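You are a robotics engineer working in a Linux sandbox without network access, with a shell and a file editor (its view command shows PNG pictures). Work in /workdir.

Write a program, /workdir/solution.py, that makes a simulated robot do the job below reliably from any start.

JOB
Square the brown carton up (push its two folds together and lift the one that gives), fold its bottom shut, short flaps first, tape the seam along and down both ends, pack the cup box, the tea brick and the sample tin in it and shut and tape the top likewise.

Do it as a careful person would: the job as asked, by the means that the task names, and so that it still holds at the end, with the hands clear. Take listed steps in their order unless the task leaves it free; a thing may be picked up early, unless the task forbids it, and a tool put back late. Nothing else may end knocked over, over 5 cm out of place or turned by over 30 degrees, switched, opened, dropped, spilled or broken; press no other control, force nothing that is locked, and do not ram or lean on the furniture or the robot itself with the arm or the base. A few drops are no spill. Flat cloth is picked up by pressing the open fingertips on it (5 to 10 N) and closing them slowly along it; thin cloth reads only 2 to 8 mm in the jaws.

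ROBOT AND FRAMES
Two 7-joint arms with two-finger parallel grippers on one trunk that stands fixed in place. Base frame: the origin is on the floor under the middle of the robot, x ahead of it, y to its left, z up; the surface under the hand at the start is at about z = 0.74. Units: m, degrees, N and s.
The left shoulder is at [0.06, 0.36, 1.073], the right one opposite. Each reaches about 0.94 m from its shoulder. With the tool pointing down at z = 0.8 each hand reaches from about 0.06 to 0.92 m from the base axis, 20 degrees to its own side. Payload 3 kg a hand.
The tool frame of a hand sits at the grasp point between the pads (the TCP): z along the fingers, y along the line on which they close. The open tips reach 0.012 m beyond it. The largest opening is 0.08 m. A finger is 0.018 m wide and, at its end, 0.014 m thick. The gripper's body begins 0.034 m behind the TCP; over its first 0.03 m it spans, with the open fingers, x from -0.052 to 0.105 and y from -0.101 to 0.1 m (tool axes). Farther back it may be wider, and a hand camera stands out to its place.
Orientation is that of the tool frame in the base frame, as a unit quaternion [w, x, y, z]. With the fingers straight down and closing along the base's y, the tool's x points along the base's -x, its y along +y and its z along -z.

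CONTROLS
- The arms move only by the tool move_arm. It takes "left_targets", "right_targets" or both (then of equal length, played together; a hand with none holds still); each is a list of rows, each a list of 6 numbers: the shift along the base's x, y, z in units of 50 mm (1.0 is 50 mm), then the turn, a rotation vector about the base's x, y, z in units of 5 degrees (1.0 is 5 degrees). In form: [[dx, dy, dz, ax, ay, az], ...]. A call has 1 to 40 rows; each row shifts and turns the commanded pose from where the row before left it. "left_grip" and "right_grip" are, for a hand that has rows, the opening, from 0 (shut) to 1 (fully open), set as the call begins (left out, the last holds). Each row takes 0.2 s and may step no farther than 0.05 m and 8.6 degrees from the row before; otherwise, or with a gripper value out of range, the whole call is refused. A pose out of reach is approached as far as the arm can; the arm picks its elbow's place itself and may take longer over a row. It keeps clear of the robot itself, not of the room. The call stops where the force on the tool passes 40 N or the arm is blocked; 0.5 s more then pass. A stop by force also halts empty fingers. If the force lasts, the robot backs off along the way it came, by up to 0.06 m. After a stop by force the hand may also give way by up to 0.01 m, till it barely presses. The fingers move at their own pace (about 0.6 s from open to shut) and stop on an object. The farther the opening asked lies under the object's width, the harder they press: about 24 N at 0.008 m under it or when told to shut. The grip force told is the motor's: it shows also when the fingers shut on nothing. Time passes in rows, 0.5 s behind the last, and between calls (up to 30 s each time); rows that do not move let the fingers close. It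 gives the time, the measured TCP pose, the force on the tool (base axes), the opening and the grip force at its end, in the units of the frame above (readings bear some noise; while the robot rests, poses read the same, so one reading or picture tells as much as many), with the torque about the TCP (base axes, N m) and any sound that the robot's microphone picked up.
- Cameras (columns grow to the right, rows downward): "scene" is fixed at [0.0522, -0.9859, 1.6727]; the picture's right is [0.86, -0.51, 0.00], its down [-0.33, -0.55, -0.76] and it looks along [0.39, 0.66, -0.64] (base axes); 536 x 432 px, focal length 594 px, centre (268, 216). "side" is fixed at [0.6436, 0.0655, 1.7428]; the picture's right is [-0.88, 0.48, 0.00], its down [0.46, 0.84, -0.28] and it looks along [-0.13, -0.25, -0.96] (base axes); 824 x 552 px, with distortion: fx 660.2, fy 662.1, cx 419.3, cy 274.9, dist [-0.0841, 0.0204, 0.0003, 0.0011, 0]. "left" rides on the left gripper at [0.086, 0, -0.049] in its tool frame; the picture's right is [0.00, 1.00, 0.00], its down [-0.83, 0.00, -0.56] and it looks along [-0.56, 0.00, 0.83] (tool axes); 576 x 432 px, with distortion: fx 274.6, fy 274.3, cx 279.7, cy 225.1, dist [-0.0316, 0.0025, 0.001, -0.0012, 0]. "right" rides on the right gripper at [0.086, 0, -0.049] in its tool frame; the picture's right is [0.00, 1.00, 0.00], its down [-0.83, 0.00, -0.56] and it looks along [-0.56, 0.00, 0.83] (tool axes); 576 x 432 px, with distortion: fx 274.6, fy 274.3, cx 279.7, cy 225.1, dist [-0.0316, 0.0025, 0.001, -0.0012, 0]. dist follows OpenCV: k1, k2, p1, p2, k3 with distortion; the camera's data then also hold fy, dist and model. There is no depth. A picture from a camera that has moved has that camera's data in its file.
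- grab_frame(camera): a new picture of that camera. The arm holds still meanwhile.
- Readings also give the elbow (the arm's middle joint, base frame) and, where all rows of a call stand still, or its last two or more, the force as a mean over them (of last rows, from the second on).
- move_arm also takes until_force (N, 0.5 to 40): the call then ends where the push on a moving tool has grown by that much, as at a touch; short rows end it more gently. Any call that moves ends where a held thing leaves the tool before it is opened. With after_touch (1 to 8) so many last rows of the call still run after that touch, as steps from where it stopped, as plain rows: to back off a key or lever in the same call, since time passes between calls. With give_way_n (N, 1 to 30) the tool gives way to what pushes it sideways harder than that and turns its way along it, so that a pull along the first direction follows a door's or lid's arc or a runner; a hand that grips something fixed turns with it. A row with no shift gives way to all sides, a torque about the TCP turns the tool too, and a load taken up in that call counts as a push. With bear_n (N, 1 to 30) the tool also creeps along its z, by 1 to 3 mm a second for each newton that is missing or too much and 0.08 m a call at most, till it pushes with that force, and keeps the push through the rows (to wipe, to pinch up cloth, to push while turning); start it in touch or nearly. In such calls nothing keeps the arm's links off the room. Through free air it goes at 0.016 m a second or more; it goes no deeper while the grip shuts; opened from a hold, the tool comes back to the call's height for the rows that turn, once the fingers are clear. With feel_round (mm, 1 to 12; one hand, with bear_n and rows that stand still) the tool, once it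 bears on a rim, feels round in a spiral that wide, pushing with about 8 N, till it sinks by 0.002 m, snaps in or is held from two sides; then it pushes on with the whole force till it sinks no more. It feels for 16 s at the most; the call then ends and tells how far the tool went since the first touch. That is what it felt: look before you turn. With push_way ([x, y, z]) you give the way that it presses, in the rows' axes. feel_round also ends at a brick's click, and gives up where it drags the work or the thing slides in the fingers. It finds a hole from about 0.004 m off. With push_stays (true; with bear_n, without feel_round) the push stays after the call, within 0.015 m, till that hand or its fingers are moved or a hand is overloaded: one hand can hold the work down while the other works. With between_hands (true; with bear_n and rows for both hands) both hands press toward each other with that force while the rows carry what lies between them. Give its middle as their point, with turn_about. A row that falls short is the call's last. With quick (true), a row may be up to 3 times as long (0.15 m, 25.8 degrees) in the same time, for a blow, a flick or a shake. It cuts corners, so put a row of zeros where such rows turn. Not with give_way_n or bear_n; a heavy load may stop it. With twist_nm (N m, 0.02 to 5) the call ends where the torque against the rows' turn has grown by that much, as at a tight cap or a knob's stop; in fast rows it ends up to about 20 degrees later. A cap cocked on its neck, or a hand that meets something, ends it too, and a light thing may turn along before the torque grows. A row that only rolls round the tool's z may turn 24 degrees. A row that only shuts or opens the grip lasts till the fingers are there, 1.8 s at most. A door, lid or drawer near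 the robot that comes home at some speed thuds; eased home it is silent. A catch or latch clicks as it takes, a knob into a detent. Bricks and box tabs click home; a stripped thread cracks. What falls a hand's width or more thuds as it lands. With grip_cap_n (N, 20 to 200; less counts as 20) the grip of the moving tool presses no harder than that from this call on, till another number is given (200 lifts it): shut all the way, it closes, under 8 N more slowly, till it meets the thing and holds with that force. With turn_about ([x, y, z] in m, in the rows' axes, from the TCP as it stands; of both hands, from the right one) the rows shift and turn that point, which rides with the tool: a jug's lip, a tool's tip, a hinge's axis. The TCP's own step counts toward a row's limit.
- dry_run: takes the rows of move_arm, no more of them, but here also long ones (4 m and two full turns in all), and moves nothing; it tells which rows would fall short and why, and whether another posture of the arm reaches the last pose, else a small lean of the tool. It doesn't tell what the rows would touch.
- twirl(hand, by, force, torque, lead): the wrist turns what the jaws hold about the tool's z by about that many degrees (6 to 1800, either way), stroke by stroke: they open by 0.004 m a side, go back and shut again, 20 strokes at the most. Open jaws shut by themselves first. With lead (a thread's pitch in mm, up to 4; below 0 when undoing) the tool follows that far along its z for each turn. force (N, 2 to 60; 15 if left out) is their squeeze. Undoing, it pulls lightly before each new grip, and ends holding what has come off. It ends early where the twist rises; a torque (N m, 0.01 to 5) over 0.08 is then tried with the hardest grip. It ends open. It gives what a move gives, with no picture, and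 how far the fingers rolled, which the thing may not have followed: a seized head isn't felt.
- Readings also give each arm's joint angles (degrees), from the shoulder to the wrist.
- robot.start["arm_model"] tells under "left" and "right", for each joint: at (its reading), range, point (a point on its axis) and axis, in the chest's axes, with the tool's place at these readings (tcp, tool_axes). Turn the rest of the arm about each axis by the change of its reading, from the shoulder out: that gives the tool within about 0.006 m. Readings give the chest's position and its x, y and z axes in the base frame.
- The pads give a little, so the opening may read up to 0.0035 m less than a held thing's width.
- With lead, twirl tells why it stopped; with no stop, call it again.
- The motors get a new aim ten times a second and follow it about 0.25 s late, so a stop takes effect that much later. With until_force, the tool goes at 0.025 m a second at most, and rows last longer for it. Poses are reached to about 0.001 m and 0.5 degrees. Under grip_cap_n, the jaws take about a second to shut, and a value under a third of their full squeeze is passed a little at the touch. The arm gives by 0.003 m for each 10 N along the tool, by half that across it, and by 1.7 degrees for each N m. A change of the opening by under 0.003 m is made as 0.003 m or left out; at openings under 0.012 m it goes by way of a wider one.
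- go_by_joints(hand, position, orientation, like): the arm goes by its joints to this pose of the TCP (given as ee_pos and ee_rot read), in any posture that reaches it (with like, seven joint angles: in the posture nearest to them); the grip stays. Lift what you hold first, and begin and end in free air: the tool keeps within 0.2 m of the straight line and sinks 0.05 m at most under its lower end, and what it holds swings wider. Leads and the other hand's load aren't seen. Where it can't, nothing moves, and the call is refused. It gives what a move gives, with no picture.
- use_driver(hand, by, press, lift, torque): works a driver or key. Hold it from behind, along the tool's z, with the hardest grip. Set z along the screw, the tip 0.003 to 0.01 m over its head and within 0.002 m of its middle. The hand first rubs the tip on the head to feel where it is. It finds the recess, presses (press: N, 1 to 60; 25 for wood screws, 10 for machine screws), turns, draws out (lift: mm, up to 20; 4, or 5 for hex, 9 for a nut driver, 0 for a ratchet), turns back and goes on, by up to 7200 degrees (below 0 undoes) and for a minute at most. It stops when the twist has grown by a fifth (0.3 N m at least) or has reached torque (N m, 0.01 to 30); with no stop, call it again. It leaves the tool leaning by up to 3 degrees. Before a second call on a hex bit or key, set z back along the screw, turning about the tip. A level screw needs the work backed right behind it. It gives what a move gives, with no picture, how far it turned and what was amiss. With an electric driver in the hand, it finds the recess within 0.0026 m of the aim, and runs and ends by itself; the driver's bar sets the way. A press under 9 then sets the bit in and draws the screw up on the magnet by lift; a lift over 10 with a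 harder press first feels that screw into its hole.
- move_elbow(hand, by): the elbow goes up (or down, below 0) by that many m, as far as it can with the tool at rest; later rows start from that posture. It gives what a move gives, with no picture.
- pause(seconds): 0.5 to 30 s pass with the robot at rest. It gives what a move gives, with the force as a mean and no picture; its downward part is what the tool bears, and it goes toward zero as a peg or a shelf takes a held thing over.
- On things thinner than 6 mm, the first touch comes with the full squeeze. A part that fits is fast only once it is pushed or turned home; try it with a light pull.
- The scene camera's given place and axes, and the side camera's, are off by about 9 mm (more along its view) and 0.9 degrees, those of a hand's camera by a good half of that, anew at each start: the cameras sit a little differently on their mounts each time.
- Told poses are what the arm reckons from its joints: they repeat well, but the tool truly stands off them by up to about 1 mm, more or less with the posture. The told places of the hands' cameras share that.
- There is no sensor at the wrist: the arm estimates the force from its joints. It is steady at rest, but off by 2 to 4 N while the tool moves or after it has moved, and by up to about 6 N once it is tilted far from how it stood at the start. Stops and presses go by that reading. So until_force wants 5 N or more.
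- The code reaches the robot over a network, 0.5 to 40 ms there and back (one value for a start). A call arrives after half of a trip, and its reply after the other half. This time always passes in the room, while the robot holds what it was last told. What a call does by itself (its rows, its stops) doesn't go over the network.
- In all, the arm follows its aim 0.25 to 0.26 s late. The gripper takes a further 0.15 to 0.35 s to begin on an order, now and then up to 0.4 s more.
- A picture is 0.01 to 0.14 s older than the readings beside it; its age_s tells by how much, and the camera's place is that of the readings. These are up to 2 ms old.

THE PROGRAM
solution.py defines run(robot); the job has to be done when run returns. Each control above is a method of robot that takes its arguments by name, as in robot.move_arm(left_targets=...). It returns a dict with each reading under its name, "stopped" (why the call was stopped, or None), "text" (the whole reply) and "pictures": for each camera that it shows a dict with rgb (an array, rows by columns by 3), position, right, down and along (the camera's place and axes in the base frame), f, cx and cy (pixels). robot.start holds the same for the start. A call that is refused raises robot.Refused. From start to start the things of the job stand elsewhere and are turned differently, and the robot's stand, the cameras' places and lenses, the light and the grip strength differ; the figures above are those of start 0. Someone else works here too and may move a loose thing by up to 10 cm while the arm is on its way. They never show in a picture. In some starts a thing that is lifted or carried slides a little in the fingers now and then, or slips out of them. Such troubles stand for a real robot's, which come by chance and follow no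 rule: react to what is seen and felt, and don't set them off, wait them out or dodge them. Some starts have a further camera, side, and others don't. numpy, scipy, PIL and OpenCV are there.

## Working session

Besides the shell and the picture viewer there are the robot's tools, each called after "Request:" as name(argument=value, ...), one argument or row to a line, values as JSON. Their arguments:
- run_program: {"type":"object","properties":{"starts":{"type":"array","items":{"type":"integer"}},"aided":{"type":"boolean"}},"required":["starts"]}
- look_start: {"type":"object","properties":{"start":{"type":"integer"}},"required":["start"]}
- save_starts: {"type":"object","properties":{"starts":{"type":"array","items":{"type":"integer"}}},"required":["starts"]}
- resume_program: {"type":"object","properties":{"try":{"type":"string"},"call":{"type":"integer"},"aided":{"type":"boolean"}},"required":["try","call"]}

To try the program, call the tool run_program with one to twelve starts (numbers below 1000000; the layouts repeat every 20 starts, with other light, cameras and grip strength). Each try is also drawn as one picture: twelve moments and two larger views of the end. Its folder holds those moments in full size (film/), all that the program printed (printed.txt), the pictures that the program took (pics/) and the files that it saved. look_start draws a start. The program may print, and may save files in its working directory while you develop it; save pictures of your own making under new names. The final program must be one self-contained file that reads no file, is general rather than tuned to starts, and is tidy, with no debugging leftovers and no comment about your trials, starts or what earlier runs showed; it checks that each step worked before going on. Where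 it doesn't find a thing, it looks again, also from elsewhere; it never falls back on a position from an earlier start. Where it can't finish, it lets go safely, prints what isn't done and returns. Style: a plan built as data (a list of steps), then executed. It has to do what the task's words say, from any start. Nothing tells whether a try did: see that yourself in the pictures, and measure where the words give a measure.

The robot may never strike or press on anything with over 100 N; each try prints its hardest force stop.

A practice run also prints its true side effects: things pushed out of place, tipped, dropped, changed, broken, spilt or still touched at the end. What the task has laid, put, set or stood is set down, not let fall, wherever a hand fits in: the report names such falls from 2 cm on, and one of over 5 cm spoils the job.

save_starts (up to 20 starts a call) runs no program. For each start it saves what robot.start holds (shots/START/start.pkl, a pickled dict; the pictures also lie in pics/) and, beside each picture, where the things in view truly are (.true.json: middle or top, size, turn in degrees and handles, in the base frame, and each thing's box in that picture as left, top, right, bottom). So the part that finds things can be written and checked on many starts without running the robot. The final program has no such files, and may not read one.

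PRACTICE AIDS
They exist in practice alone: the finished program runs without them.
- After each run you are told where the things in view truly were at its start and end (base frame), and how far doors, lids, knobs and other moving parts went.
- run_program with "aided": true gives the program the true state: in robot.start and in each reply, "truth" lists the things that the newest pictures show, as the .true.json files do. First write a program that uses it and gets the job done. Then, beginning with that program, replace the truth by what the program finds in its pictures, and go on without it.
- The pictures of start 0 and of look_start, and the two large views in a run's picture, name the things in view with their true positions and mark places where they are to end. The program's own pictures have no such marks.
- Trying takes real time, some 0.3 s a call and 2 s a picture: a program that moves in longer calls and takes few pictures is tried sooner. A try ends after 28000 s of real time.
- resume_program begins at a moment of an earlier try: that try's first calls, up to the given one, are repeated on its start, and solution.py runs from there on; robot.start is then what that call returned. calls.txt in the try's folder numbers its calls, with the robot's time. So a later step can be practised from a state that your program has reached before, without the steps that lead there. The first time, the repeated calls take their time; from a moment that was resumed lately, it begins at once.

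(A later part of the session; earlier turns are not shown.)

View /workdir/tmp/sheet0.png

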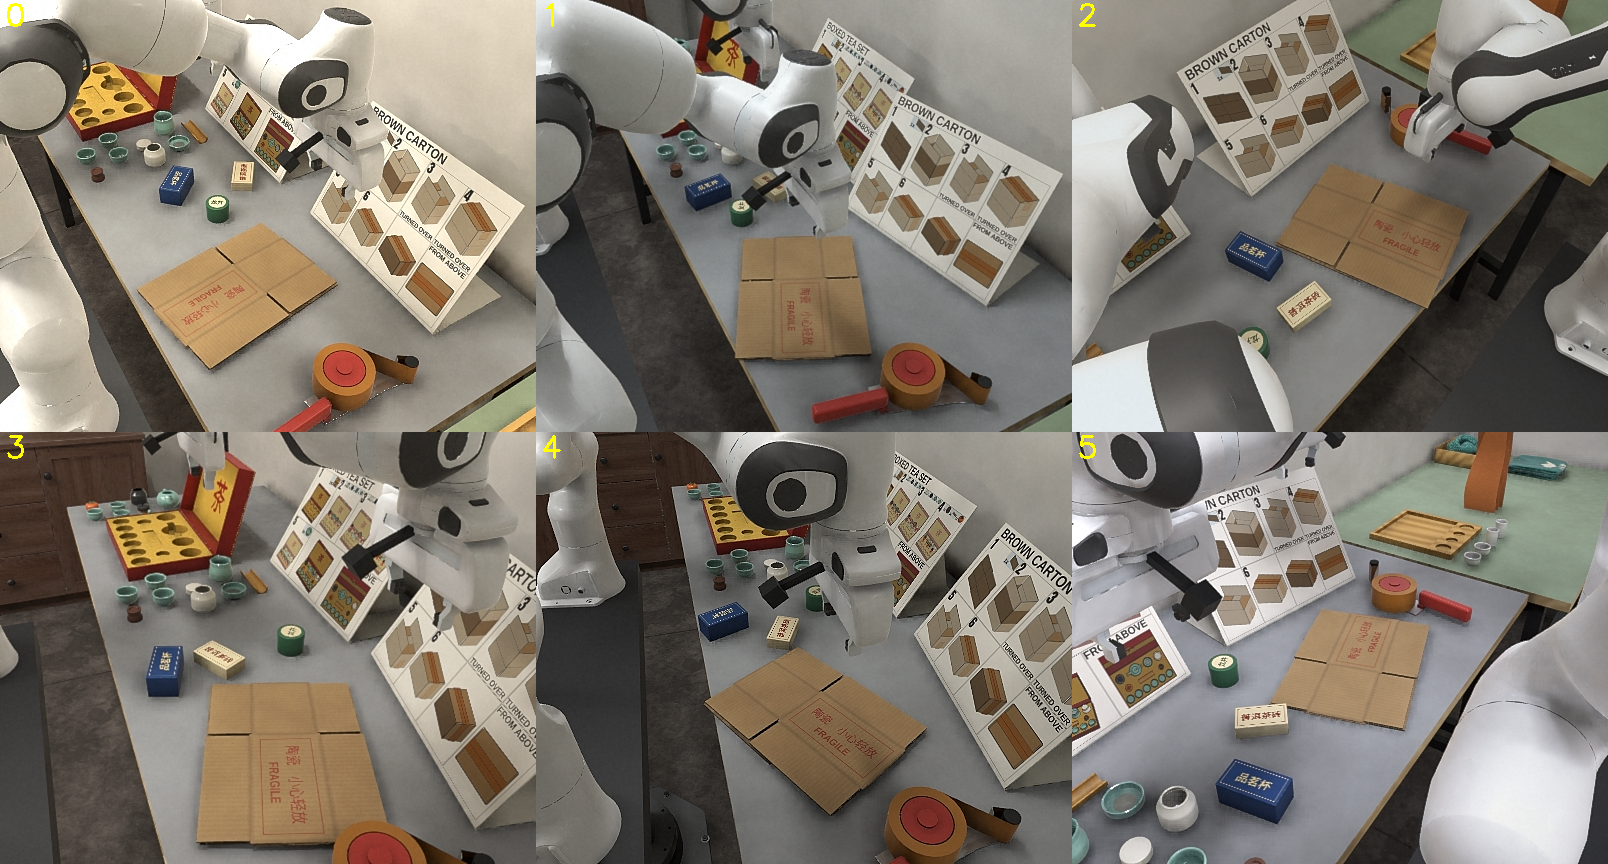

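View /workdir/tmp/sheet1.png

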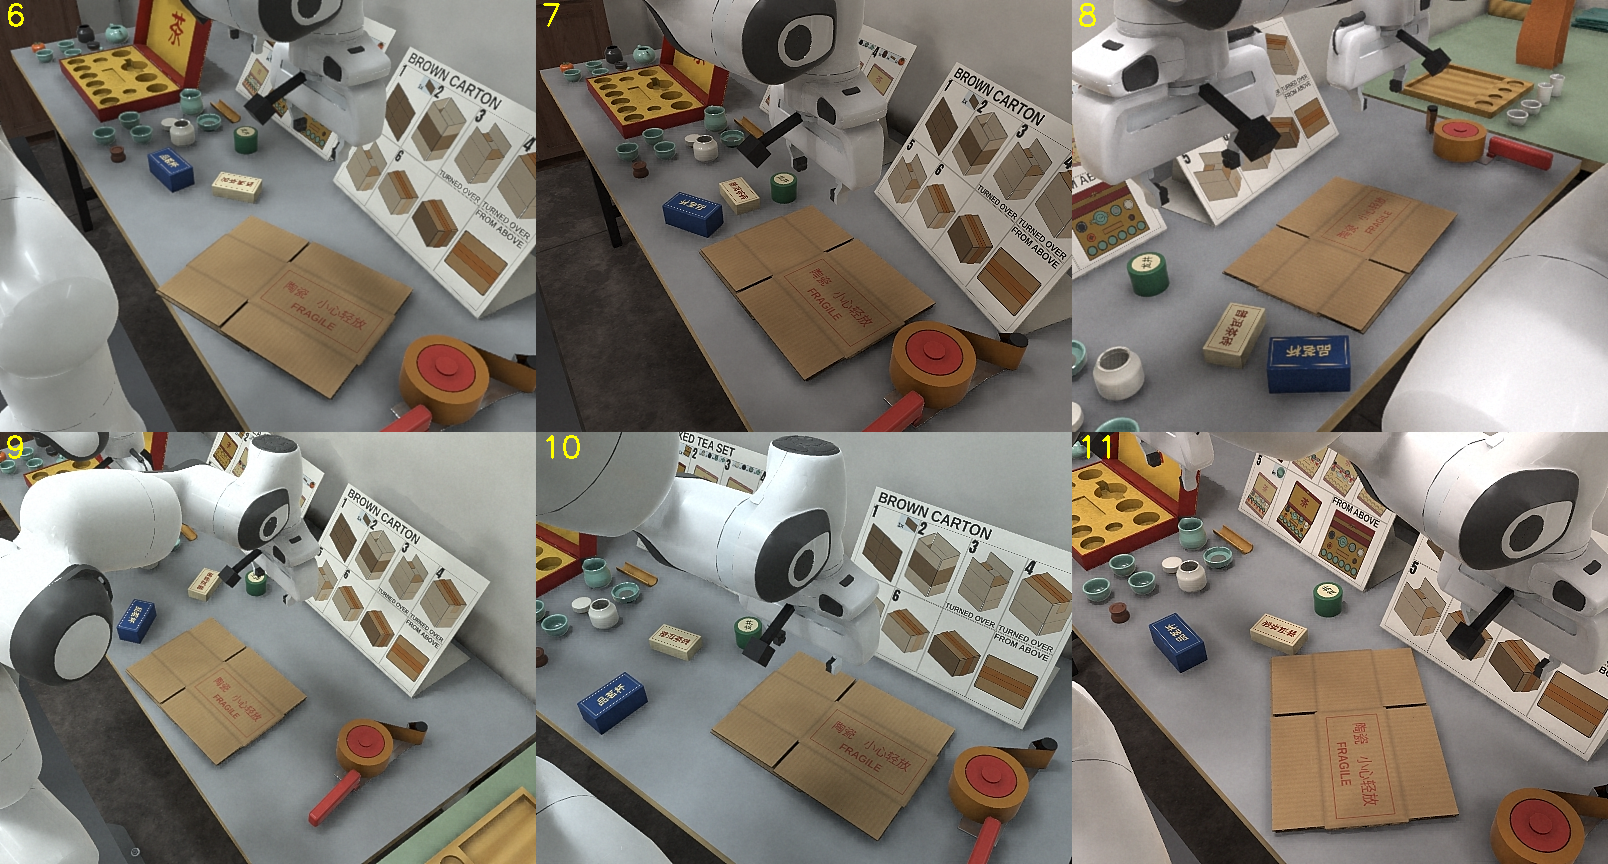

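View /workdir/tmp/sheet2.png

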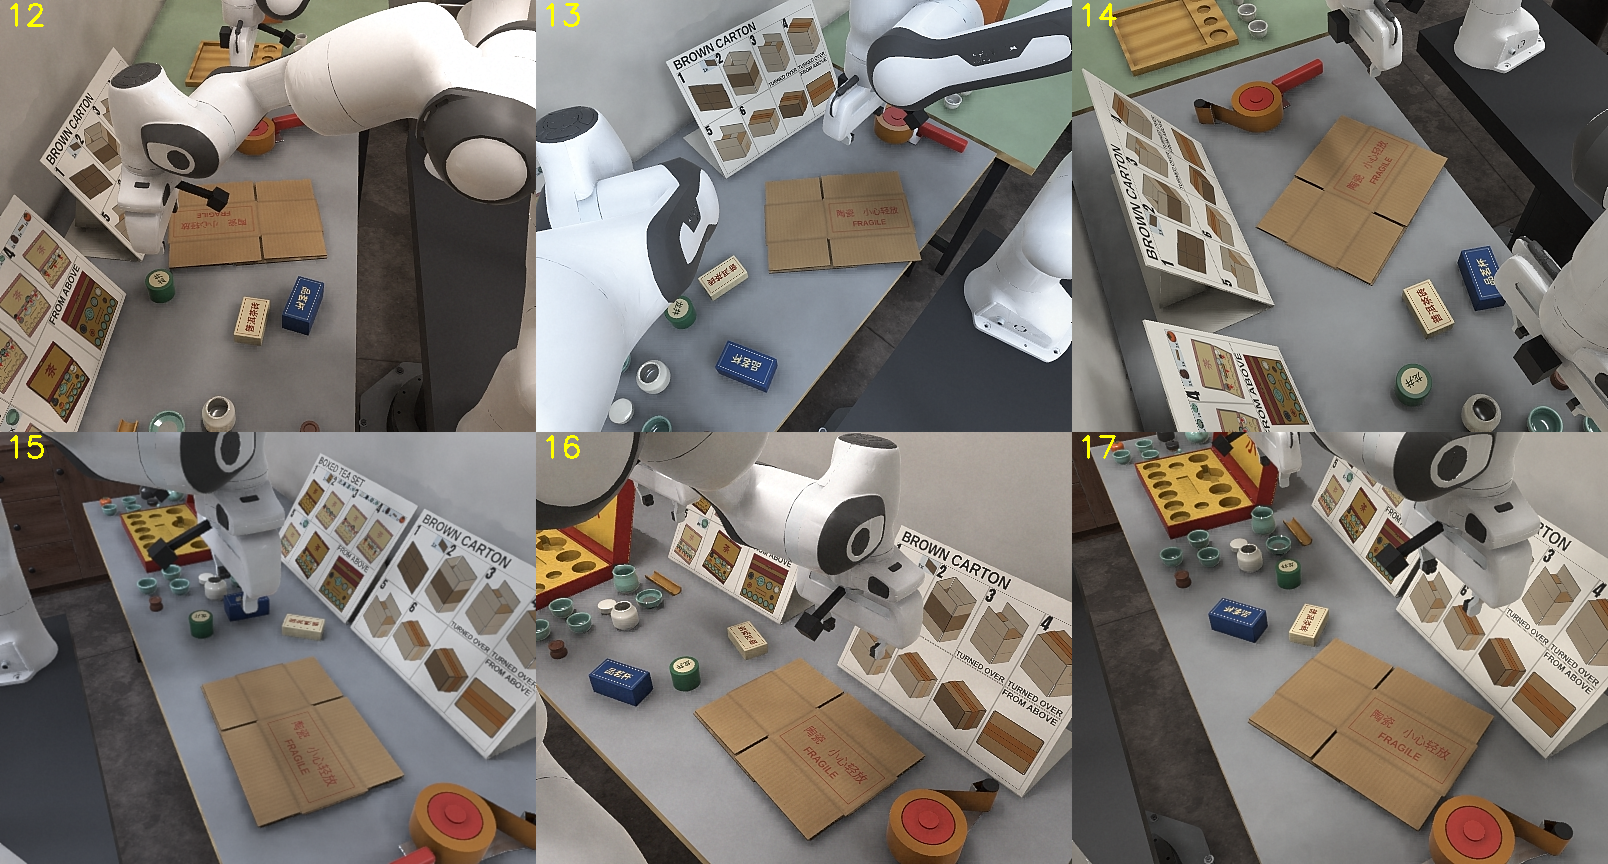

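```bash
cd /workdir; mkdir -p dev; cat > dev/base.py <<'E'
import numpy as np, cv2, json, time, os
from scipy.spatial.transform import Rotation as Rot
np.set_printoptions(precision=4, suppress=True, linewidth=200)
A=lambda *a: np.array(a,float)
def unit(v):
    v=np.asarray(v,float); return v/np.linalg.norm(v)
def q2R(q): return Rot.from_quat([q[1],q[2],q[3],q[0]]).as_matrix()
def R2q(R):
    q=Rot.from_matrix(R).as_quat(); return [float(q[3]),float(q[0]),float(q[1]),float(q[2])]
def rot(axis,deg): return Rot.from_rotvec(unit(axis)*np.radians(deg)).as_matrix()
def Rz(d): return rot([0,0,1],d)
DOWN=np.diag([-1.,1,-1])
def frame(z,x=None,y=None):
    z=unit(z)
    if x is not None:
        x=unit(np.asarray(x,float)-z*np.dot(x,z)); y=np.cross(z,x)
    else:
        y=unit(np.asarray(y,float)-z*np.dot(y,z)); x=np.cross(y,z)
    return np.column_stack([x,y,z])
class Bot:
    def __init__(s,robot):
        s.r=robot; s.last=robot.start; s.n=0; s.truth={}; s.upd(robot.start)
    def upd(s,o):
        s.last=o
        for t in o.get('truth') or []:
            s.truth[t['name']]=t
        return o
    def pos(s,h): return np.array(s.last[h+'_ee_pos'],float)
    def R(s,h): return q2R(s.last[h+'_ee_rot'])
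    def F(s,h): return np.array(s.last[h+'_wrist_force'],float)
    def q(s,h): return np.array(s.last[h+'_joint angles'],float)
    def rows(s,p,R,way,step=0.04,ang=7.):
        out=[]
        for p2,R2 in way:
            p2=p if p2 is None else np.asarray(p2,float); R2=R if R2 is None else R2
            d=p2-p; w=np.degrees(Rot.from_matrix(R2@R.T).as_rotvec())
            n=max(1,int(np.ceil(max(np.linalg.norm(d)/step,np.linalg.norm(w)/ang)-1e-6)))
            out+=[list(map(float,np.r_[d/n/0.05,w/n/5]))]*n
            p,R=p2,R2
        return out
    def move(s,left=None,right=None,lg=None,rg=None,step=0.04,ang=7.,**kw):
        rows={}
        for h,w in (('left',left),('right',right)):
            if w is not None: rows[h]=s.rows(s.pos(h),s.R(h),w,step,ang)
        n=max(len(v) for v in rows.values())
        for h in rows: rows[h]=rows[h]+[[0.]*6]*(n-len(rows[h]))
        for i in range(0,n,40):
            a={h+'_targets':v[i:i+40] for h,v in rows.items()}
            if lg is not None: a['left_grip']=lg
            if rg is not None: a['right_grip']=rg
            o=s.upd(s.r.move_arm(**a,**kw))
            if o['stopped']: print('  STOP',o['stopped']); break
        return o
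    def go(s,h,p=None,R=None,g=None,**kw):
        return s.move(**{h:[(p,R)],h[0]+'g':g},**kw)
    def snap(s,cam,name=None):
        o=s.r.grab_frame(camera=cam)
        for t in o.get('truth') or []: s.truth[t['name']]=t
        pic=o['pictures'][cam]
        if name: cv2.imwrite(name+'.png',pic['rgb'][:,:,::-1])
        return pic
    def show(s,tag='',hands=('left','right')):
        print(f"{tag} t={s.last['clock']}",*[f"{h[0]}: p{s.pos(h)} F{np.round(s.F(h),1)} w{s.last[h+'_grip_width']} q{np.round(s.q(h))}" for h in hands])
CAMP=A(0.086,0,-0.049); CAMR=np.column_stack([A(0,1,0),A(-0.826,0,-0.5636),A(-0.5636,0,0.826)])
def cam_pose(c,target,down_hint):
    """tool pose that puts the hand camera at c looking at target"""
    al=unit(np.asarray(target)-c); dn=unit(np.asarray(down_hint,float)-al*np.dot(down_hint,al)); rt=np.cross(dn,al)
    R=np.column_stack([rt,dn,al])@CAMR.T
    R=Rot.from_matrix(R).as_matrix()
    return c-R@CAMP,R
E
cat > dev/e1.py <<'E'
def run(robot):
    b=Bot(robot)
    print(list(robot.start.keys()))
    print([m for m in dir(robot) if not m.startswith('__')])
    # leaflet
    p,R=cam_pose(A(0.56,-0.325,1.02),A(0.78,-0.325,0.87),A(1,0,-1)*0+A(0.5,0,1))
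    print(p,R)
    o=b.go('right',A(0.5,-0.325,1.0),rot([0,1,0],-20)@DOWN); print(o['text']); print(list(o.keys()), list(o['pictures']))
    b.snap('right','leaf0')
    o=b.go('right',A(0.62,-0.325,0.98),rot([0,1,0],-15)@DOWN)
    b.snap('right','leaf1')
    o=b.go('right',A(0.45,-0.55,1.0),rot([0,1,0],34)@DOWN); b.show()
    b.snap('right','gun0')
    print(b.truth)
    o=b.go('right',A(0.42,-0.55,0.9),rot([0,1,0],34)@DOWN); b.show()
    b.snap('right','gun1')
    o=b.go('right',A(0.38,-0.23,1.02),rot([0,1,0],34)@DOWN); b.show()
    b.snap('right','cart0')
    o=b.go('right',A(0.3,-0.75,1.05),DOWN); b.show()
    b.snap('scene','scene0');b.snap('side','side0')
    for k,v in b.truth.items(): print(v)
E
cat > mk.sh <<'E'
#!/bin/bash
cd /workdir; cat "$@" > solution.py; python3 -m py_compile solution.py
E
chmod +x mk.sh; ./mk.sh dev/base.py dev/e1.py
```

```text
(no output)
```

Request:
run_program(
  starts=[0],
  aided=true,
)

```text
start 0: the program ran to its end; ended at 12 s after 13 calls; force stops 0; side effects: none; picture: runs/002_start0/film.png
truly, at the start (base frame, m): brown carton middle [0.513, -0.225, 0.742], turned -171.0 degrees; cup box middle [0.471, 0.122, 0.762], turned -135.0 degrees; brown carton inside top [0.504, -0.177, 0.813], turned -171.0 degrees; tea brick middle [0.636, 0.083, 0.753], turned 57.0 degrees; sample tin middle [0.515, -0.01, 0.762], turned -36.0 degrees; leaflet middle [0.804, 0.23, 0.873], turned -90.0 degrees; celadon strainer middle [0.555, 0.295, 0.752], turned 90.0 degrees; small caddy middle [0.473, 0.265, 0.765], turned 90.0 degrees; bamboo scoop middle [0.623, 0.34, 0.747], turned -90.0 degrees; brown carton left top flap middle [0.557, -0.307, 0.748], turned to 0.0 degrees (shut 90.0, open 0.0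); brown carton front top flap middle [0.528, -0.316, 0.742], turned to 0.0 degrees (shut 90.0, open 0.0); leaflet middle [0.804, -0.325, 0.873], turned -90.0 degrees; celadon pitcher middle [0.555, 0.39, 0.766], turned -90.0 degrees; caddy stopper middle [0.473, 0.34, 0.751], turned 90.0 degrees; brown carton left wall middle [0.542, -0.221, 0.748], turned to 2.0 degrees (shut 90.0, open 0.0); brown carton back top flap middle [0.39, -0.338, 0.751], turned to 0.0 degrees (shut 90.0, open 0.0)
truly, at the end (base frame, m): brown carton middle [0.513, -0.225, 0.742], turned -171.0 degrees; cup box middle [0.471, 0.122, 0.762], turned -135.0 degrees; brown carton inside top [0.504, -0.177, 0.813], turned -171.0 degrees; tea brick middle [0.636, 0.083, 0.753], turned 57.0 degrees; sample tin middle [0.515, -0.01, 0.762], turned -36.0 degrees; leaflet middle [0.804, 0.23, 0.873], turned -90.0 degrees; celadon strainer middle [0.555, 0.295, 0.752], turned 90.0 degrees; small caddy middle [0.473, 0.265, 0.765], turned 90.0 degrees; bamboo scoop middle [0.623, 0.34, 0.747], turned -90.0 degrees; low tasting cup middle [0.43, -0.76, 0.754], turned 90.0 degrees; celadon pitcher middle [0.555, 0.39, 0.766], turned -90.0 degrees; caddy stopper middle [0.473, 0.34, 0.751], turned 90.0 degrees; low tasting cup middle [0.43, -0.835, 0.754], turned 90.0 degrees; tall aroma cup middle [0.43, -0.91, 0.765], turned 90.0 degrees; tall aroma cup middle [0.43, -0.985, 0.765], turned 90.0 degrees; red tape gun middle [0.454, -0.548, 0.769], turned 5.0 degrees
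truly, parts that move: brown carton left top flap turns from 90 (shut) to 0 (open) degrees: 0 at the start, 0 to 0 on the way, 0 at the end; brown carton front top flap turns from 90 (shut) to 0 (open) degrees: 0 at the start, 0 to 0 on the way, 0 at the end; brown carton left wall turns from 90 (shut) to 0 (open) degrees: 2 at the start, 2 to 2 on the way, 2 at the end; brown carton back top flap turns from 90 (shut) to 0 (open) degrees: 0 at the start, 0 to 0 on the way, 0 at the end; brown carton back wall turns from 90 (shut) to 0 (open) degrees: 178 at the start, 178 to 178 on the way, 178 at the end; brown carton right top flap turns from 90 (shut) to 0 (open) degrees: -0 at the start, -0 to -0 on the way, -0 at the end; brown carton right wall turns from 90 (shut) to 0 (open) degrees: 2 at the start, 2 to 2 on the way, 2 at the end; brown carton left bottom flap turns from 90 (shut) to 0 (open) degrees: 0 at the start, 0 to 0 on the way, 0 at the end
: 90.0, 'tilt': 0, 'foot_top_z': [0.74, 0.762]}
{'name': 'brown carton left wall', 'centre': [0.542, -0.221, 0.748], 'moves': 'turns', 'axis': [-0.16, 0.99, 0.0], 'pivot': [0.473, -0.232, 0.749], 'now': 2.0, 'shut_open': [90.0, 0.0]}
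{'name': 'brown carton back top flap', 'centre': [0.39, -0.338, 0.751], 'handles': [[0.394, -0.365, 0.751]], 'moves': 'turns', 'axis': [0.99, 0.16, 0.0], 'pivot': [0.384, -0.303, 0.751], 'now': 0.0, 'shut_open': [90.0, 0.0]}
{'name': 'brown carton back wall', 'centre': [0.375, -0.248, 0.751], 'moves': 'turns', 'axis': [-0.16, 0.99, 0.0], 'pivot': [0.276, -0.265, 0.749], 'now': 178.0, 'shut_open': [90.0, 0.0]}
{'name': 'brown carton right top flap', 'centre': [0.359, -0.34, 0.744], 'handles': [[0.364, -0.366, 0.744]], 'moves': 'turns', 'axis': [-0.99, -0.16, 0.03], 'pivot': [0.353, -0.304, 0.744], 'now': -0.0, 'shut_open': [90.0, 0.0]}
{'name': 'brown carton right wall', 'centre': [0.345, -0.253, 0.744], 'moves': 'turns', 'axis': [-0.16, 0.99, 0.0], 'pivot': [0.414, -0.242, 0.743], 'now': 2.0, 'shut_open': [90.0, 0.0]}
{'name': 'brown carton left bottom flap', 'centre': [0.528, -0.134, 0.748], 'handles': [[0.502, -0.111, 0.749]], 'moves': 'turns', 'axis': [-0.99, -0.16, 0.03], 'pivot': [0.534, -0.169, 0.748], 'now': 0.0, 'shut_open': [90.0, 0.0]}
{'name': 'red tape gun', 'centre': [0.454, -0.548, 0.769], 'size': [0.307, 0.125, 0.058], 'yaw': 5.0, 'tilt': 0, 'foot_top_z': [0.74, 0.798], 'handles': [[0.362, -0.573, 0.769]]}
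{'name': 'celadon cup', 'centre': [0.32, 0.36, 0.755], 'size': [0.051, 0.051, 0.029], 'yaw': 90.0, 'tilt': 0, 'foot_top_z': [0.74, 0.769]}
{'name': 'low tasting cup', 'centre': [0.43, -0.76, 0.754], 'size': [0.048, 0.048, 0.028], 'yaw': 90.0, 'tilt': 0, 'foot_top_z': [0.74, 0.768]}
{'name': 'brown carton back bottom flap', 'centre': [0.36, -0.158, 0.751], 'handles': [[0.323, -0.137, 0.751]], 'moves': 'turns', 'axis': [-0.99, -0.16, 0.0], 'pivot': [0.365, -0.193, 0.751], 'now': 0.0, 'shut_open': [90.0, 0.0]}
{'name': 'brown carton front bottom flap', 'centre': [0.498, -0.135, 0.742], 'handles': [[0.525, -0.103, 0.742]], 'moves': 'turns', 'axis': [0.99, 0.16, 0.0], 'pivot': [0.503, -0.171, 0.742], 'now': 0.0, 'shut_open': [90.0, 0.0]}
{'name': 'clay lid rest', 'centre': [0.32, 0.275, 0.753], 'size': [0.034, 0.034, 0.026], 'yaw': 90.0, 'tilt': 0, 'foot_top_z': [0.74, 0.766]}
{'name': 'guest tray', 'centre': [0.62, -0.87, 0.749], 'size': [0.244, 0.264, 0.018], 'yaw': -90.0, 'tilt': 0, 'foot_top_z': [0.74, 0.758]}
```

```bash
cd /workdir; ls -R runs/002_start0; head -c 5000 runs/002_start0/printed.txt; cat runs/002_start0/calls.txt
```

```text
runs/002_start0:
calls.txt
cart0.png
film
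film.png
gun0.png
gun1.png
leaf0.png
leaf1.png
pics
printed.txt
scene0.png
side0.png
solution.py

runs/002_start0/film:
00_0s.png
01_0s.png
02_6s.png
03_6s.png
04_6s.png
05_12s.png
06_12s.png
07_12s.png
08_12s.png
09_12s.png
10_12s.png
11_12s.png

runs/002_start0/pics:
000_left.json
000_left.png
000_right.json
000_right.png
000_scene.json
000_scene.png
000_side.json
000_side.png
002_right.json
002_right.png
004_right.json
004_right.png
006_right.json
006_right.png
009_right.json
009_right.png
011_right.json
011_right.png
014_scene.json
014_scene.png
015_side.json
015_side.png
['stopped', 'text', 'clock', 'left_ee_pos', 'left_ee_rot', 'left_wrist_force', 'left_torque', 'left_grip_width', 'left_grip_force', 'left_joint angles', 'left_elbow', 'right_ee_pos', 'right_ee_rot', 'right_wrist_force', 'right_torque', 'right_grip_width', 'right_grip_force', 'right_joint angles', 'right_elbow', 'chest position', 'chest axes', 'truth', 'pictures', 'arm_model']
['Refused', '_answer', '_n', 'start']
[ 0.658  -0.325   1.0058] [[-0.931  0.     0.365]
 [ 0.     1.     0.   ]
 [-0.365  0.    -0.931]]
clock: 1.2
left_ee_pos: [0.6068, 0.2028, 1.0243]
left_ee_rot: [0.0, 0.0, 1.0, 0.0]
left_wrist_force: [0.1, 0.5, 0.4]
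left_torque: [0.0, 0.05, -0.07]
left_grip_width: 0.08
left_grip_force: 0.0
left_joint angles: [11.1, 6.3, 5.0, 117.8, -0.7, 55.9, 16.5]
left_elbow: [0.1729, 0.33, 1.378]
right_ee_pos: [0.4998, -0.325, 1.0006]
right_ee_rot: [0.175, 0.001, 0.985, -0.003]
right_wrist_force: [0.2, 2.5, -1.7]
right_torque: [-0.15, -0.12, -0.16]
right_grip_width: 0.08
right_grip_force: 0.2
right_joint angles: [1.7, -19.7, 3.2, 158.3, -2.5, 21.3, 7.2]
right_elbow: [0.031, -0.3561, 1.3979]
right joints allow a turn about the tool's z of: [160.0, -260.0]
chest position: [0.0001, 0.0001, 1.0729]
chest axes: [[1.0, -0.0001, -0.0001], [0.0001, 1.0, 0.0], [0.0001, 0.0, 1.0]]
['stopped', 'text', 'clock', 'left_ee_pos', 'left_ee_rot', 'left_wrist_force', 'left_torque', 'left_grip_width', 'left_grip_force', 'left_joint angles', 'left_elbow', 'right_ee_pos', 'right_ee_rot', 'right_wrist_force', 'right_torque', 'right_grip_width', 'right_grip_force', 'right_joint angles', 'right_elbow', "right joints allow a turn about the tool's z of", 'chest position', 'chest axes', 'truth', 'pictures'] []
 t=4.6 l: p[0.6069 0.2029 1.0244] F[ 0.3 -1.   0.8] w0.08 q[ 11.   6.   5. 118.  -1.  56.  16.] r: p[ 0.4497 -0.5505  0.9996] F[-2.9  1.9 -0.1] w0.08 q[-11.   5. -10. 122. -11.  86. -18.]
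{'brown carton': {'name': 'brown carton', 'centre': [0.513, -0.225, 0.742], 'size': [0.2, 0.111, 0.004], 'yaw': -171.0, 'tilt': 0, 'foot_top_z': [0.74, 0.743]}, 'cup box': {'name': 'cup box', 'centre': [0.471, 0.122, 0.762], 'size': [0.1, 0.054, 0.044], 'yaw': -135.0, 'tilt': 0, 'foot_top_z': [0.74, 0.784]}, 'brown carton inside': {'name': 'brown carton inside', 'top': [0.504, -0.177, 0.813], 'size': [0.188, 0.128], 'yaw': -171.0}, 'tea brick': {'name': 'tea brick', 'centre': [0.636, 0.083, 0.753], 'size': [0.09, 0.052, 0.026], 'yaw': 57.0, 'tilt': 0, 'foot_top_z': [0.74, 0.766]}, 'sample tin': {'name': 'sample tin', 'centre': [0.515, -0.01, 0.762], 'size': [0.055, 0.055, 0.044], 'yaw': -36.0, 'tilt': 0, 'foot_top_z': [0.74, 0.784]}, 'leaflet': {'name': 'leaflet', 'centre': [0.804, 0.23, 0.873], 'size': [0.42, 0.193, 0.265], 'yaw': -90.0, 'tilt': 0, 'foot_top_z': [0.74, 1.005]}, 'celadon strainer': {'name': 'celadon strainer', 'centre': [0.555, 0.295, 0.752], 'size': [0.059, 0.059, 0.024], 'yaw': 90.0, 'tilt': 0, 'foot_top_z': [0.74, 0.764]}, 'small caddy': {'name': 'small caddy', 'centre': [0.473, 0.265, 0.765], 'size': [0.055, 0.055, 0.05], 'yaw': 90.0, 'tilt': 0, 'foot_top_z': [0.74, 0.79]}, 'bamboo scoop': {'name': 'bamboo scoop', 'centre': [0.623, 0.34, 0.747], 'size': [0.11, 0.03, 0.015], 'yaw': -90.0, 'tilt': 0, 'foot_top_z': [0.74, 0.755]}, 'brown carton left top flap': {'name': 'brown carton left top flap', 'centre': [0.557, -0.307, 0.748], 'handles': [[0.561, -0.334, 0.748]], 'moves': 'turns', 'axis': [0.99, 0.16, -0.03], 'pivot': [0.551, -0.272, 0.748], 'now': 0.0, 'shut_open': [90.0, 0.0]}, 'brown carton front top flap': {'name': 'brown carton front top flap', 'centre': [0.528, -0.316, 0.742], 'handles': [[0.532, -0.342, 0.742]], 'moves': 'turns', 'axis': [-0.99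, -0.16, 0.0], 'pivot': [0.522, -0.28, 0.742], 'now': 0.0, 'shut_open': [90.0, 0.0]}, 'celadon pitcher': {'name': 'celadon pitcher', 'centre': [0.555, 0.39, 0.766], 'size': [0.058, 0.058, 0.052], 'yaw': -90.0, 'tilt': 0, 'foot_top_z': [0.74, 0.792]}, 'caddy stopper': {'name': 'caddy stopper', 'centre': [0.473, 0.34, 0.751], 'size': [0.041, 0.041, 0.022], 'yaw': 90.0, 'tilt': 0, 'foot_top_z': [0.74, 0.762]}, 'brown carton left wall': {'name': 'brown carton left wall', 'centre': [0.542, -0.221, 0.748], 'moves': 'turns', 'axis': [-0.16, 0.99, 0.0], 'pivot': [0.473, -0.232, 0.749], 'now': 2.0, 'shut_open': [90.0, 0.0]}, 'brown carton back top flap': {'name': 'brown carton back top flap', 'centre': [0.39, -0.338, 0.751], 'handles': [[0.394, -0.365, 0.751]], 'moves': 'turns', 'axis': [0.99, 0.16, 0.0], 'pivot': [0.384, -0.303, 0.751], 'now': 0.0, 'shut_open': [90.0, 0.0]}, 'brown carton back wall': {'name': 'brown carton back wall', 'centre': [0.375, -0.248, 0.751], 'moves': 'turns', 'axis': [-0.16, 0.99, 0.0], 'pivot': [0.276, -0.265, 0.749], 'now': 178.0, 'shut_open': [90.0, 0.0]}, 'brown carton right top flap': {'name': 'brown carton right top flap', 'centre': [0.359, -0.34, 0.744], 'handles': [[0.364, -0.366, 0.744]], 'moves': 'turns', 'axis': [-0.99, -0.16, 0.03], 'pivot': [0.353, 1 1.2 s move_arm
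2 1.2 s grab_frame
3 2.5 s move_arm
4 2.5 s grab_frame
5 4.6 s move_arm
6 4.6 s grab_frame
7 5.8 s move_arm
8 5.8 s grab_frame
9 8.1 s move_arm
10 8.1 s grab_frame
11 11.6 s move_arm
12 11.6 s grab_frame
13 11.6 s grab_frame
```

```bash
cd /workdir/runs/002_start0; python3 -c "
import cv2,numpy as np
a=cv2.imread('leaf0.png')[::-1,::-1]; b=cv2.imread('leaf1.png')[::-1,::-1]
cv2.imwrite('/workdir/tmp/a.png',cv2.resize(np.hstack([a,b]),None,fx=1.6,fy=1.6,interpolation=cv2.INTER_CUBIC))
a=cv2.imread('gun0.png'); b=cv2.imread('gun1.png')
cv2.imwrite('/workdir/tmp/b.png',cv2.resize(np.hstack([a,b]),None,fx=1.6,fy=1.6,interpolation=cv2.INTER_CUBIC))
"
```

```text
(no output)
```

View /workdir/tmp/a.png

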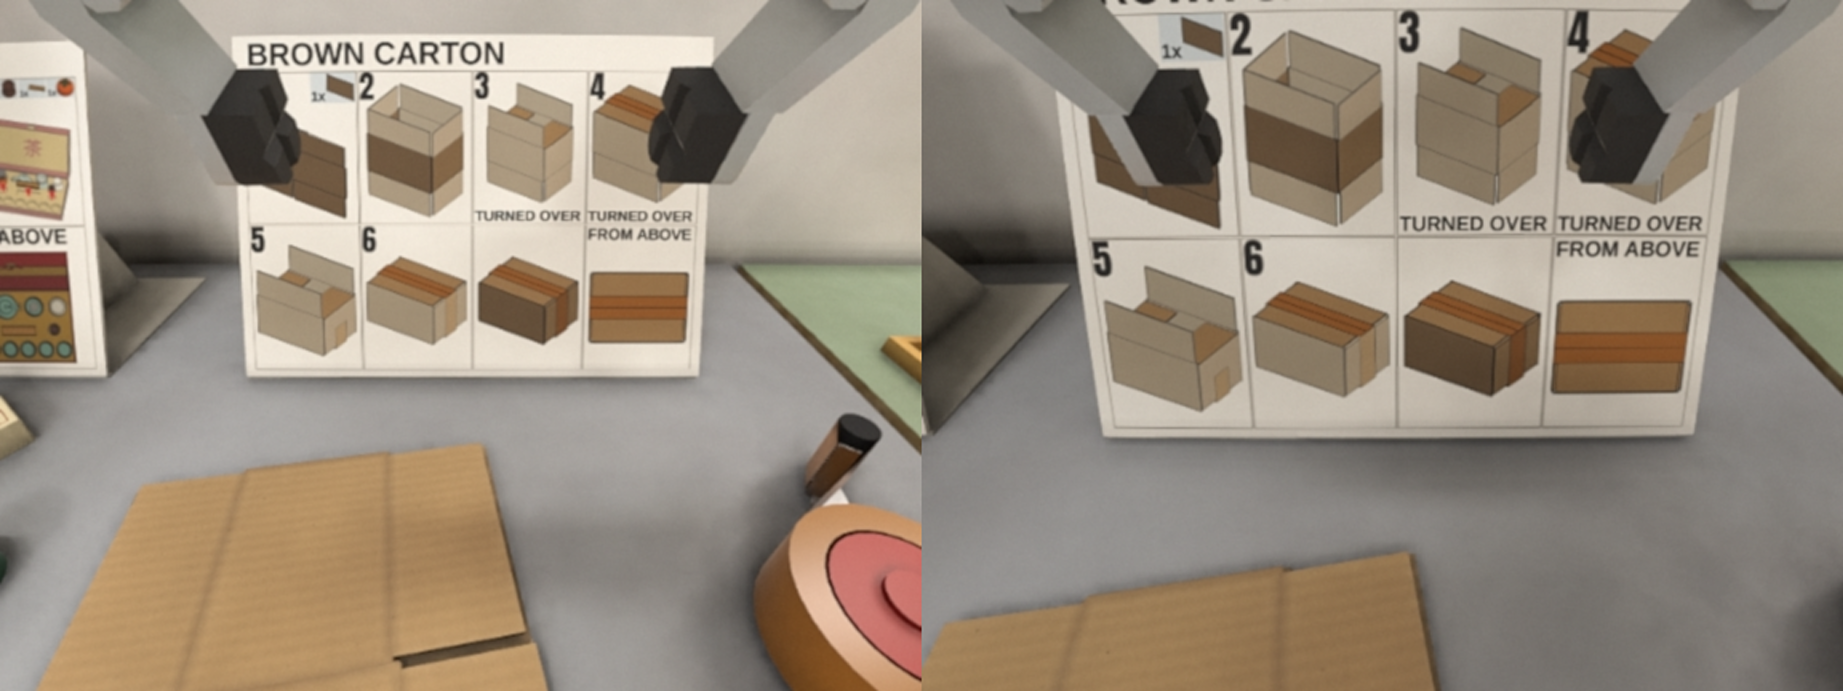

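View /workdir/tmp/b.png

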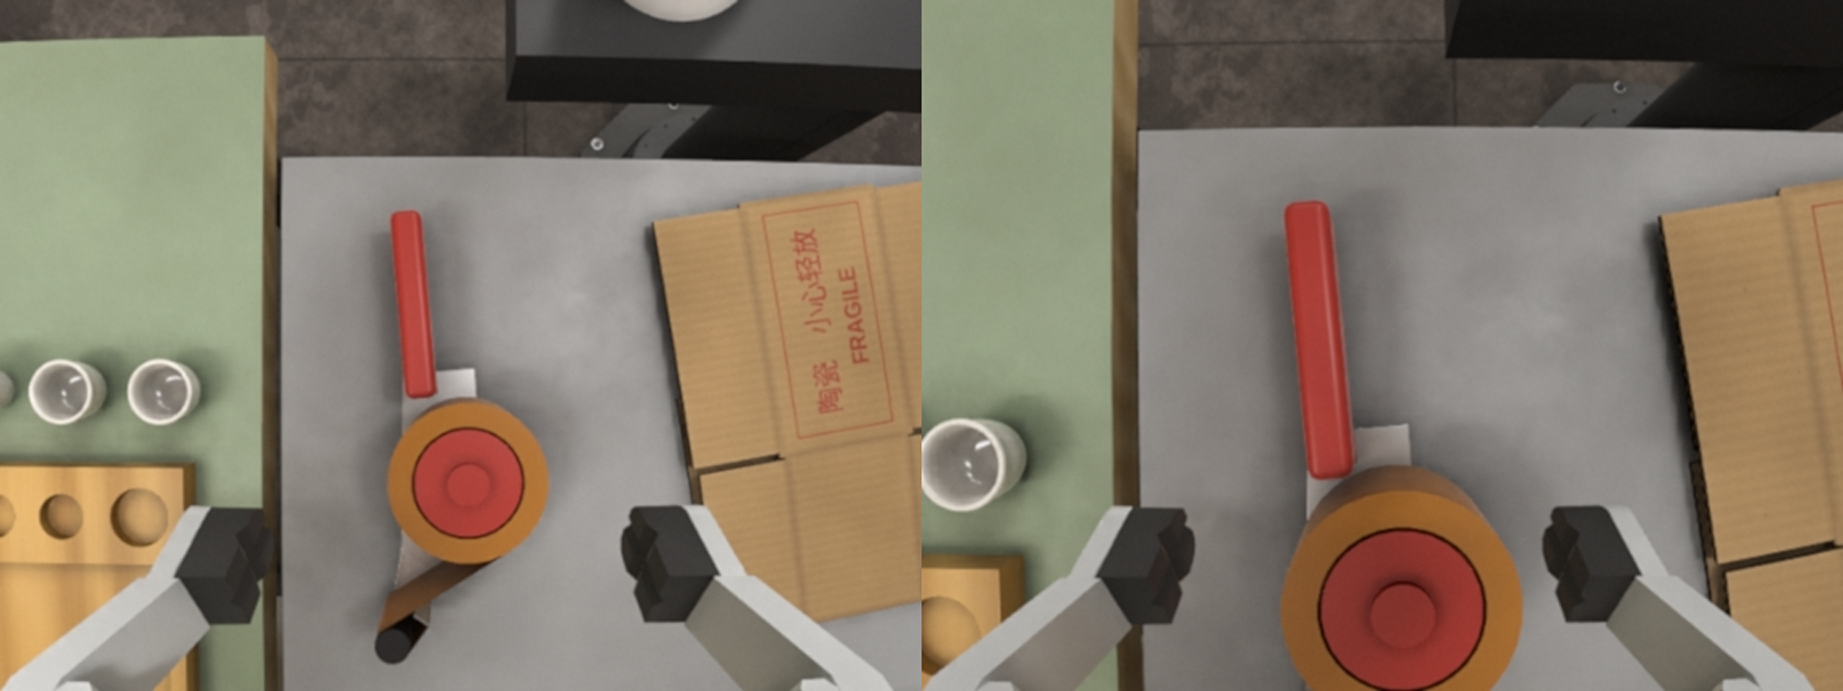

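View /workdir/runs/002_start0/film.png

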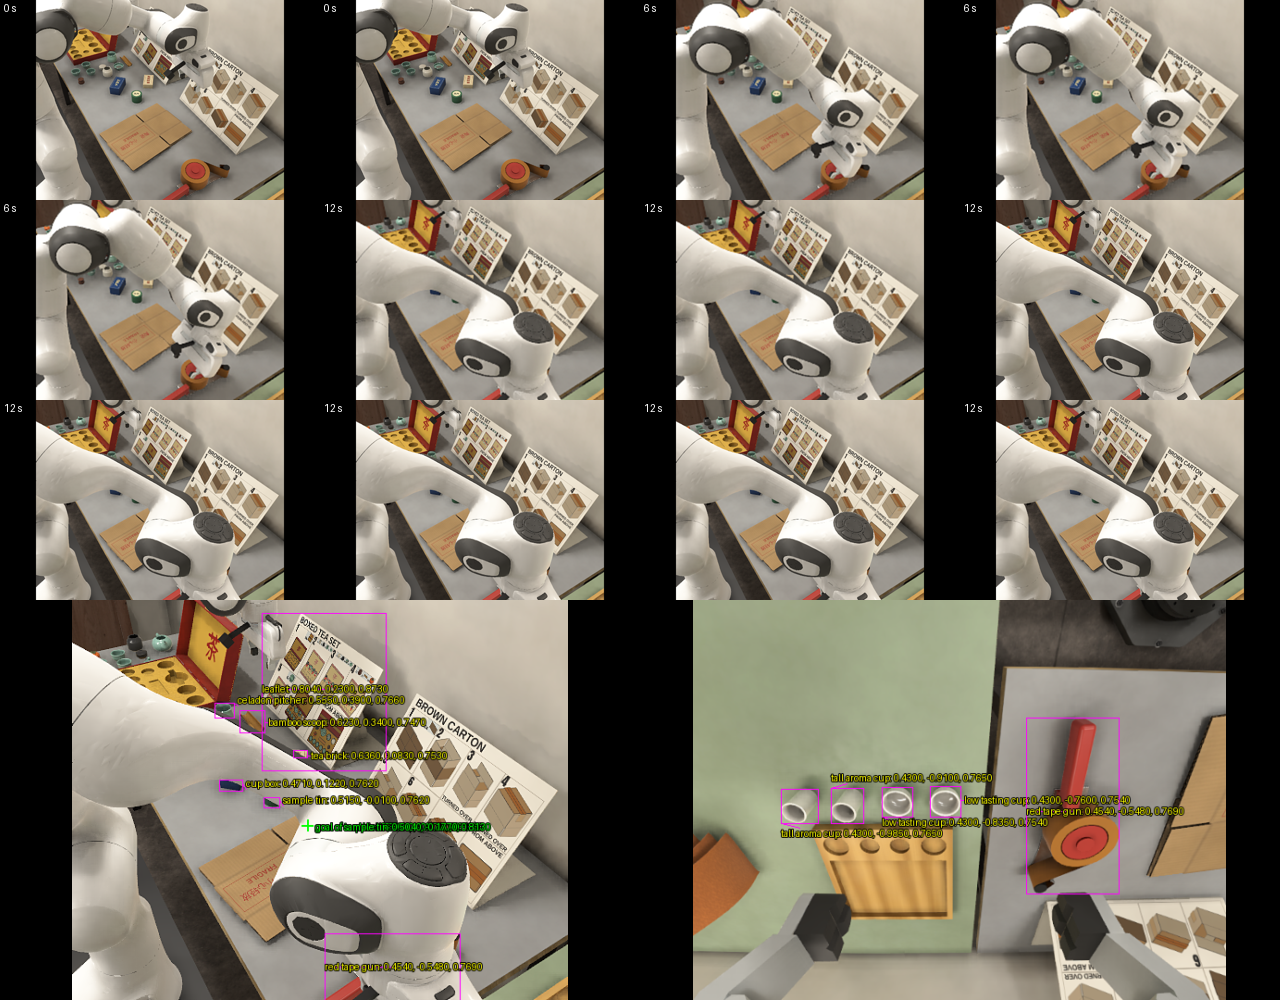

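```bash
cd /workdir; cat > dev/e2.py <<'E'
def run(robot):
    b=Bot(robot)
    b.go('left',A(0.45,0.4,1.1))
    T=A(0.59,-0.575,0.769)
    def v(name,c,t,dh):
        p,R=cam_pose(c,t,dh)
        o=b.go('right',p,R); print(name,p,b.pos('right'),b.q('right'))
        b.snap('right',name)
    v('g0',A(0.50,-0.548,0.98),A(0.50,-0.548,0.74),A(1,0,0))
    v('g1',A(0.58,-0.575,0.92),A(0.58,-0.575,0.74),A(1,0,0))
    b.go('right',b.pos('right')+A(0,0,.1))
    v('g2',A(0.59,-0.47,0.88),T,A(0,-1,1))
    b.go('right',b.pos('right')+A(0,0,.1))
    b.go('right',A(0.55,-0.55,1.0),DOWN)
    v('g3',A(0.57,-0.68,0.87),T,A(0,1,1))
    b.go('right',b.pos('right')+A(0,0,.1))
    v('g4',A(0.45,-0.72,0.9),A(0.47,-0.55,0.76),A(0,1,1))
    b.go('right',b.pos('right')+A(0,0,.1))
    v('c0',A(0.42,-0.48,0.83),A(0.43,-0.35,0.745),A(0,1,1))
    b.go('right',b.pos('right')+A(0,0,.1))
    v('c1',A(0.43,-0.23,1.05),A(0.43,-0.23,0.745),A(0,1,0))
E
./mk.sh dev/base.py dev/e2.py
cat > tile.py <<'E'
import sys,cv2,numpy as np,os,glob
# tile.py run cols scale names...
d=sys.argv[1]
if not os.path.isdir(d): d=sorted(glob.glob('/workdir/runs/'+('*' if d=='-' else d+'*')))[-1]
cols=int(sys.argv[2]); sc=float(sys.argv[3]); ims=[]
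names=[]
for n in sys.argv[4:]:
    names+=sorted(glob.glob(f'{d}/{n}.png'))
for n in names:
    im=cv2.imread(n); im=cv2.resize(im,(int(576*sc),int(432*sc)),interpolation=cv2.INTER_CUBIC if sc>1 else cv2.INTER_AREA)
    cv2.putText(im,os.path.basename(n)[:-4],(3,16),0,0.55,(0,255,255),2); ims.append(im)
while len(ims)%cols: ims.append(ims[0]*0)
cv2.imwrite('/workdir/tmp/t.png',np.vstack([np.hstack(ims[i:i+cols]) for i in range(0,len(ims),cols)])); print(d,len(names))
E
```

```text
(no output)
```

Request:
run_program(
  starts=[0],
  aided=true,
)

```text
start 0: the program ran to its end; ended at 26 s after 21 calls; force stops 0; side effects: none; picture: runs/003_start0/film.png
truly, at the start (base frame, m): brown carton middle [0.513, -0.225, 0.742], turned -171.0 degrees; cup box middle [0.471, 0.122, 0.762], turned -135.0 degrees; brown carton inside top [0.504, -0.177, 0.813], turned -171.0 degrees; tea brick middle [0.636, 0.083, 0.753], turned 57.0 degrees; sample tin middle [0.515, -0.01, 0.762], turned -36.0 degrees; leaflet middle [0.804, 0.23, 0.873], turned -90.0 degrees; celadon strainer middle [0.555, 0.295, 0.752], turned 90.0 degrees; small caddy middle [0.473, 0.265, 0.765], turned 90.0 degrees; bamboo scoop middle [0.623, 0.34, 0.747], turned -90.0 degrees; brown carton left top flap middle [0.557, -0.307, 0.748], turned to 0.0 degrees (shut 90.0, open 0.0); brown carton front top flap middle [0.528, -0.316, 0.742], turned to 0.0 degrees (shut 90.0, open 0.0); leaflet middle [0.804, -0.325, 0.873], turned -90.0 degrees; celadon pitcher middle [0.555, 0.39, 0.766], turned -90.0 degrees; caddy stopper middle [0.473, 0.34, 0.751], turned 90.0 degrees; brown carton left wall middle [0.542, -0.221, 0.748], turned to 2.0 degrees (shut 90.0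, open 0.0); brown carton back top flap middle [0.39, -0.338, 0.751], turned to 0.0 degrees (shut 90.0, open 0.0)
truly, at the end (base frame, m): brown carton middle [0.513, -0.225, 0.742], turned -171.0 degrees; cup box middle [0.471, 0.122, 0.762], turned -135.0 degrees; brown carton inside top [0.504, -0.177, 0.813], turned -171.0 degrees; tea brick middle [0.636, 0.083, 0.753], turned 57.0 degrees; sample tin middle [0.515, -0.01, 0.762], turned -36.0 degrees; brown carton back bottom flap middle [0.36, -0.158, 0.751], turned to 0.0 degrees (shut 90.0, open 0.0); brown carton back wall middle [0.375, -0.248, 0.751], turned to 178.0 degrees (shut 90.0, open 0.0); brown carton front bottom flap middle [0.498, -0.135, 0.742], turned to 0.0 degrees (shut 90.0, open 0.0); brown carton left bottom flap middle [0.528, -0.134, 0.748], turned to 0.0 degrees (shut 90.0, open 0.0); brown carton right wall middle [0.345, -0.253, 0.744], turned to 2.0 degrees (shut 90.0, open 0.0); brown carton left wall middle [0.542, -0.221, 0.748], turned to 2.0 degrees (shut 90.0, open 0.0); brown carton back top flap middle [0.39, -0.338, 0.751], turned to 0.0 degrees (shut 90.0, open 0.0); brown carton front top flap middle [0.528, -0.316, 0.742], turned to 0.0 degrees (shut 90.0, open 0.0); brown carton right top flap middle [0.359, -0.34, 0.744], turned to -0.0 degrees (shut 90.0, open 0.0); brown carton left top flap middle [0.557, -0.307, 0.748], turned to 0.0 degrees (shut 90.0, open 0.0); celadon cup middle [0.395, 0.4, 0.755], turned 90.0 degrees
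truly, parts that move: brown carton left top flap turns from 90 (shut) to 0 (open) degrees: 0 at the start, 0 to 0 on the way, 0 at the end; brown carton front top flap turns from 90 (shut) to 0 (open) degrees: 0 at the start, 0 to 0 on the way, 0 at the end; brown carton left wall turns from 90 (shut) to 0 (open) degrees: 2 at the start, 2 to 2 on the way, 2 at the end; brown carton back top flap turns from 90 (shut) to 0 (open) degrees: 0 at the start, 0 to 0 on the way, 0 at the end; brown carton right top flap turns from 90 (shut) to 0 (open) degrees: -0 at the start, -0 to -0 on the way, -0 at the end; brown carton back wall turns from 90 (shut) to 0 (open) degrees: 178 at the start, 178 to 178 on the way, 178 at the end; brown carton right wall turns from 90 (shut) to 0 (open) degrees: 2 at the start, 2 to 2 on the way, 2 at the end; brown carton back bottom flap turns from 90 (shut) to 0 (open) degrees: 0 at the start, 0 to 0 on the way, 0 at the end
g0 [ 0.5434 -0.548   0.8911] [ 0.5432 -0.5483  0.8919] [ -9.2  27.8  -9.5 106.   -6.   79.1 -15.8]
g1 [ 0.6234 -0.575   0.8311] [ 0.6234 -0.5755  0.8308] [-11.3  48.1  -8.5  81.   -4.3  84.3 -17.6]
g2 [ 0.59   -0.5627  0.8452] [ 0.5906 -0.5634  0.8471] [  7.3  25.3 -26.3 126.    4.8  28.1  69.7]
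g3 [ 0.582  -0.5864  0.8402] [ 0.582  -0.5862  0.8397] [ -15.8   24.9   -9.3  122.5   30.4   35.3 -134.3]
g4 [ 0.4577 -0.624   0.8772] [ 0.4571 -0.6242  0.8772] [ -22.4   10.6  -14.6  136.7   28.2   42.5 -146.1]
c0 [ 0.4251 -0.3819  0.8177] [ 0.4257 -0.3818  0.8179] [  -5.7    6.4    0.2  156.5   56.9   27.1 -146.9]
c1 [ 0.43   -0.1866  0.9611] [ 0.4306 -0.1863  0.9619] [-14.9  -4.1  50.8 139.  -26.4  67.3 -39.1]
```

```bash
cd /workdir; python3 tile.py - 2 1.5 g0 g1 g2 g3; cp tmp/t.png tmp/a.png;  python3 tile.py - 2 1.5 g4 c0 c1
```

```text
/workdir/runs/003_start0 4
/workdir/runs/003_start0 3
```

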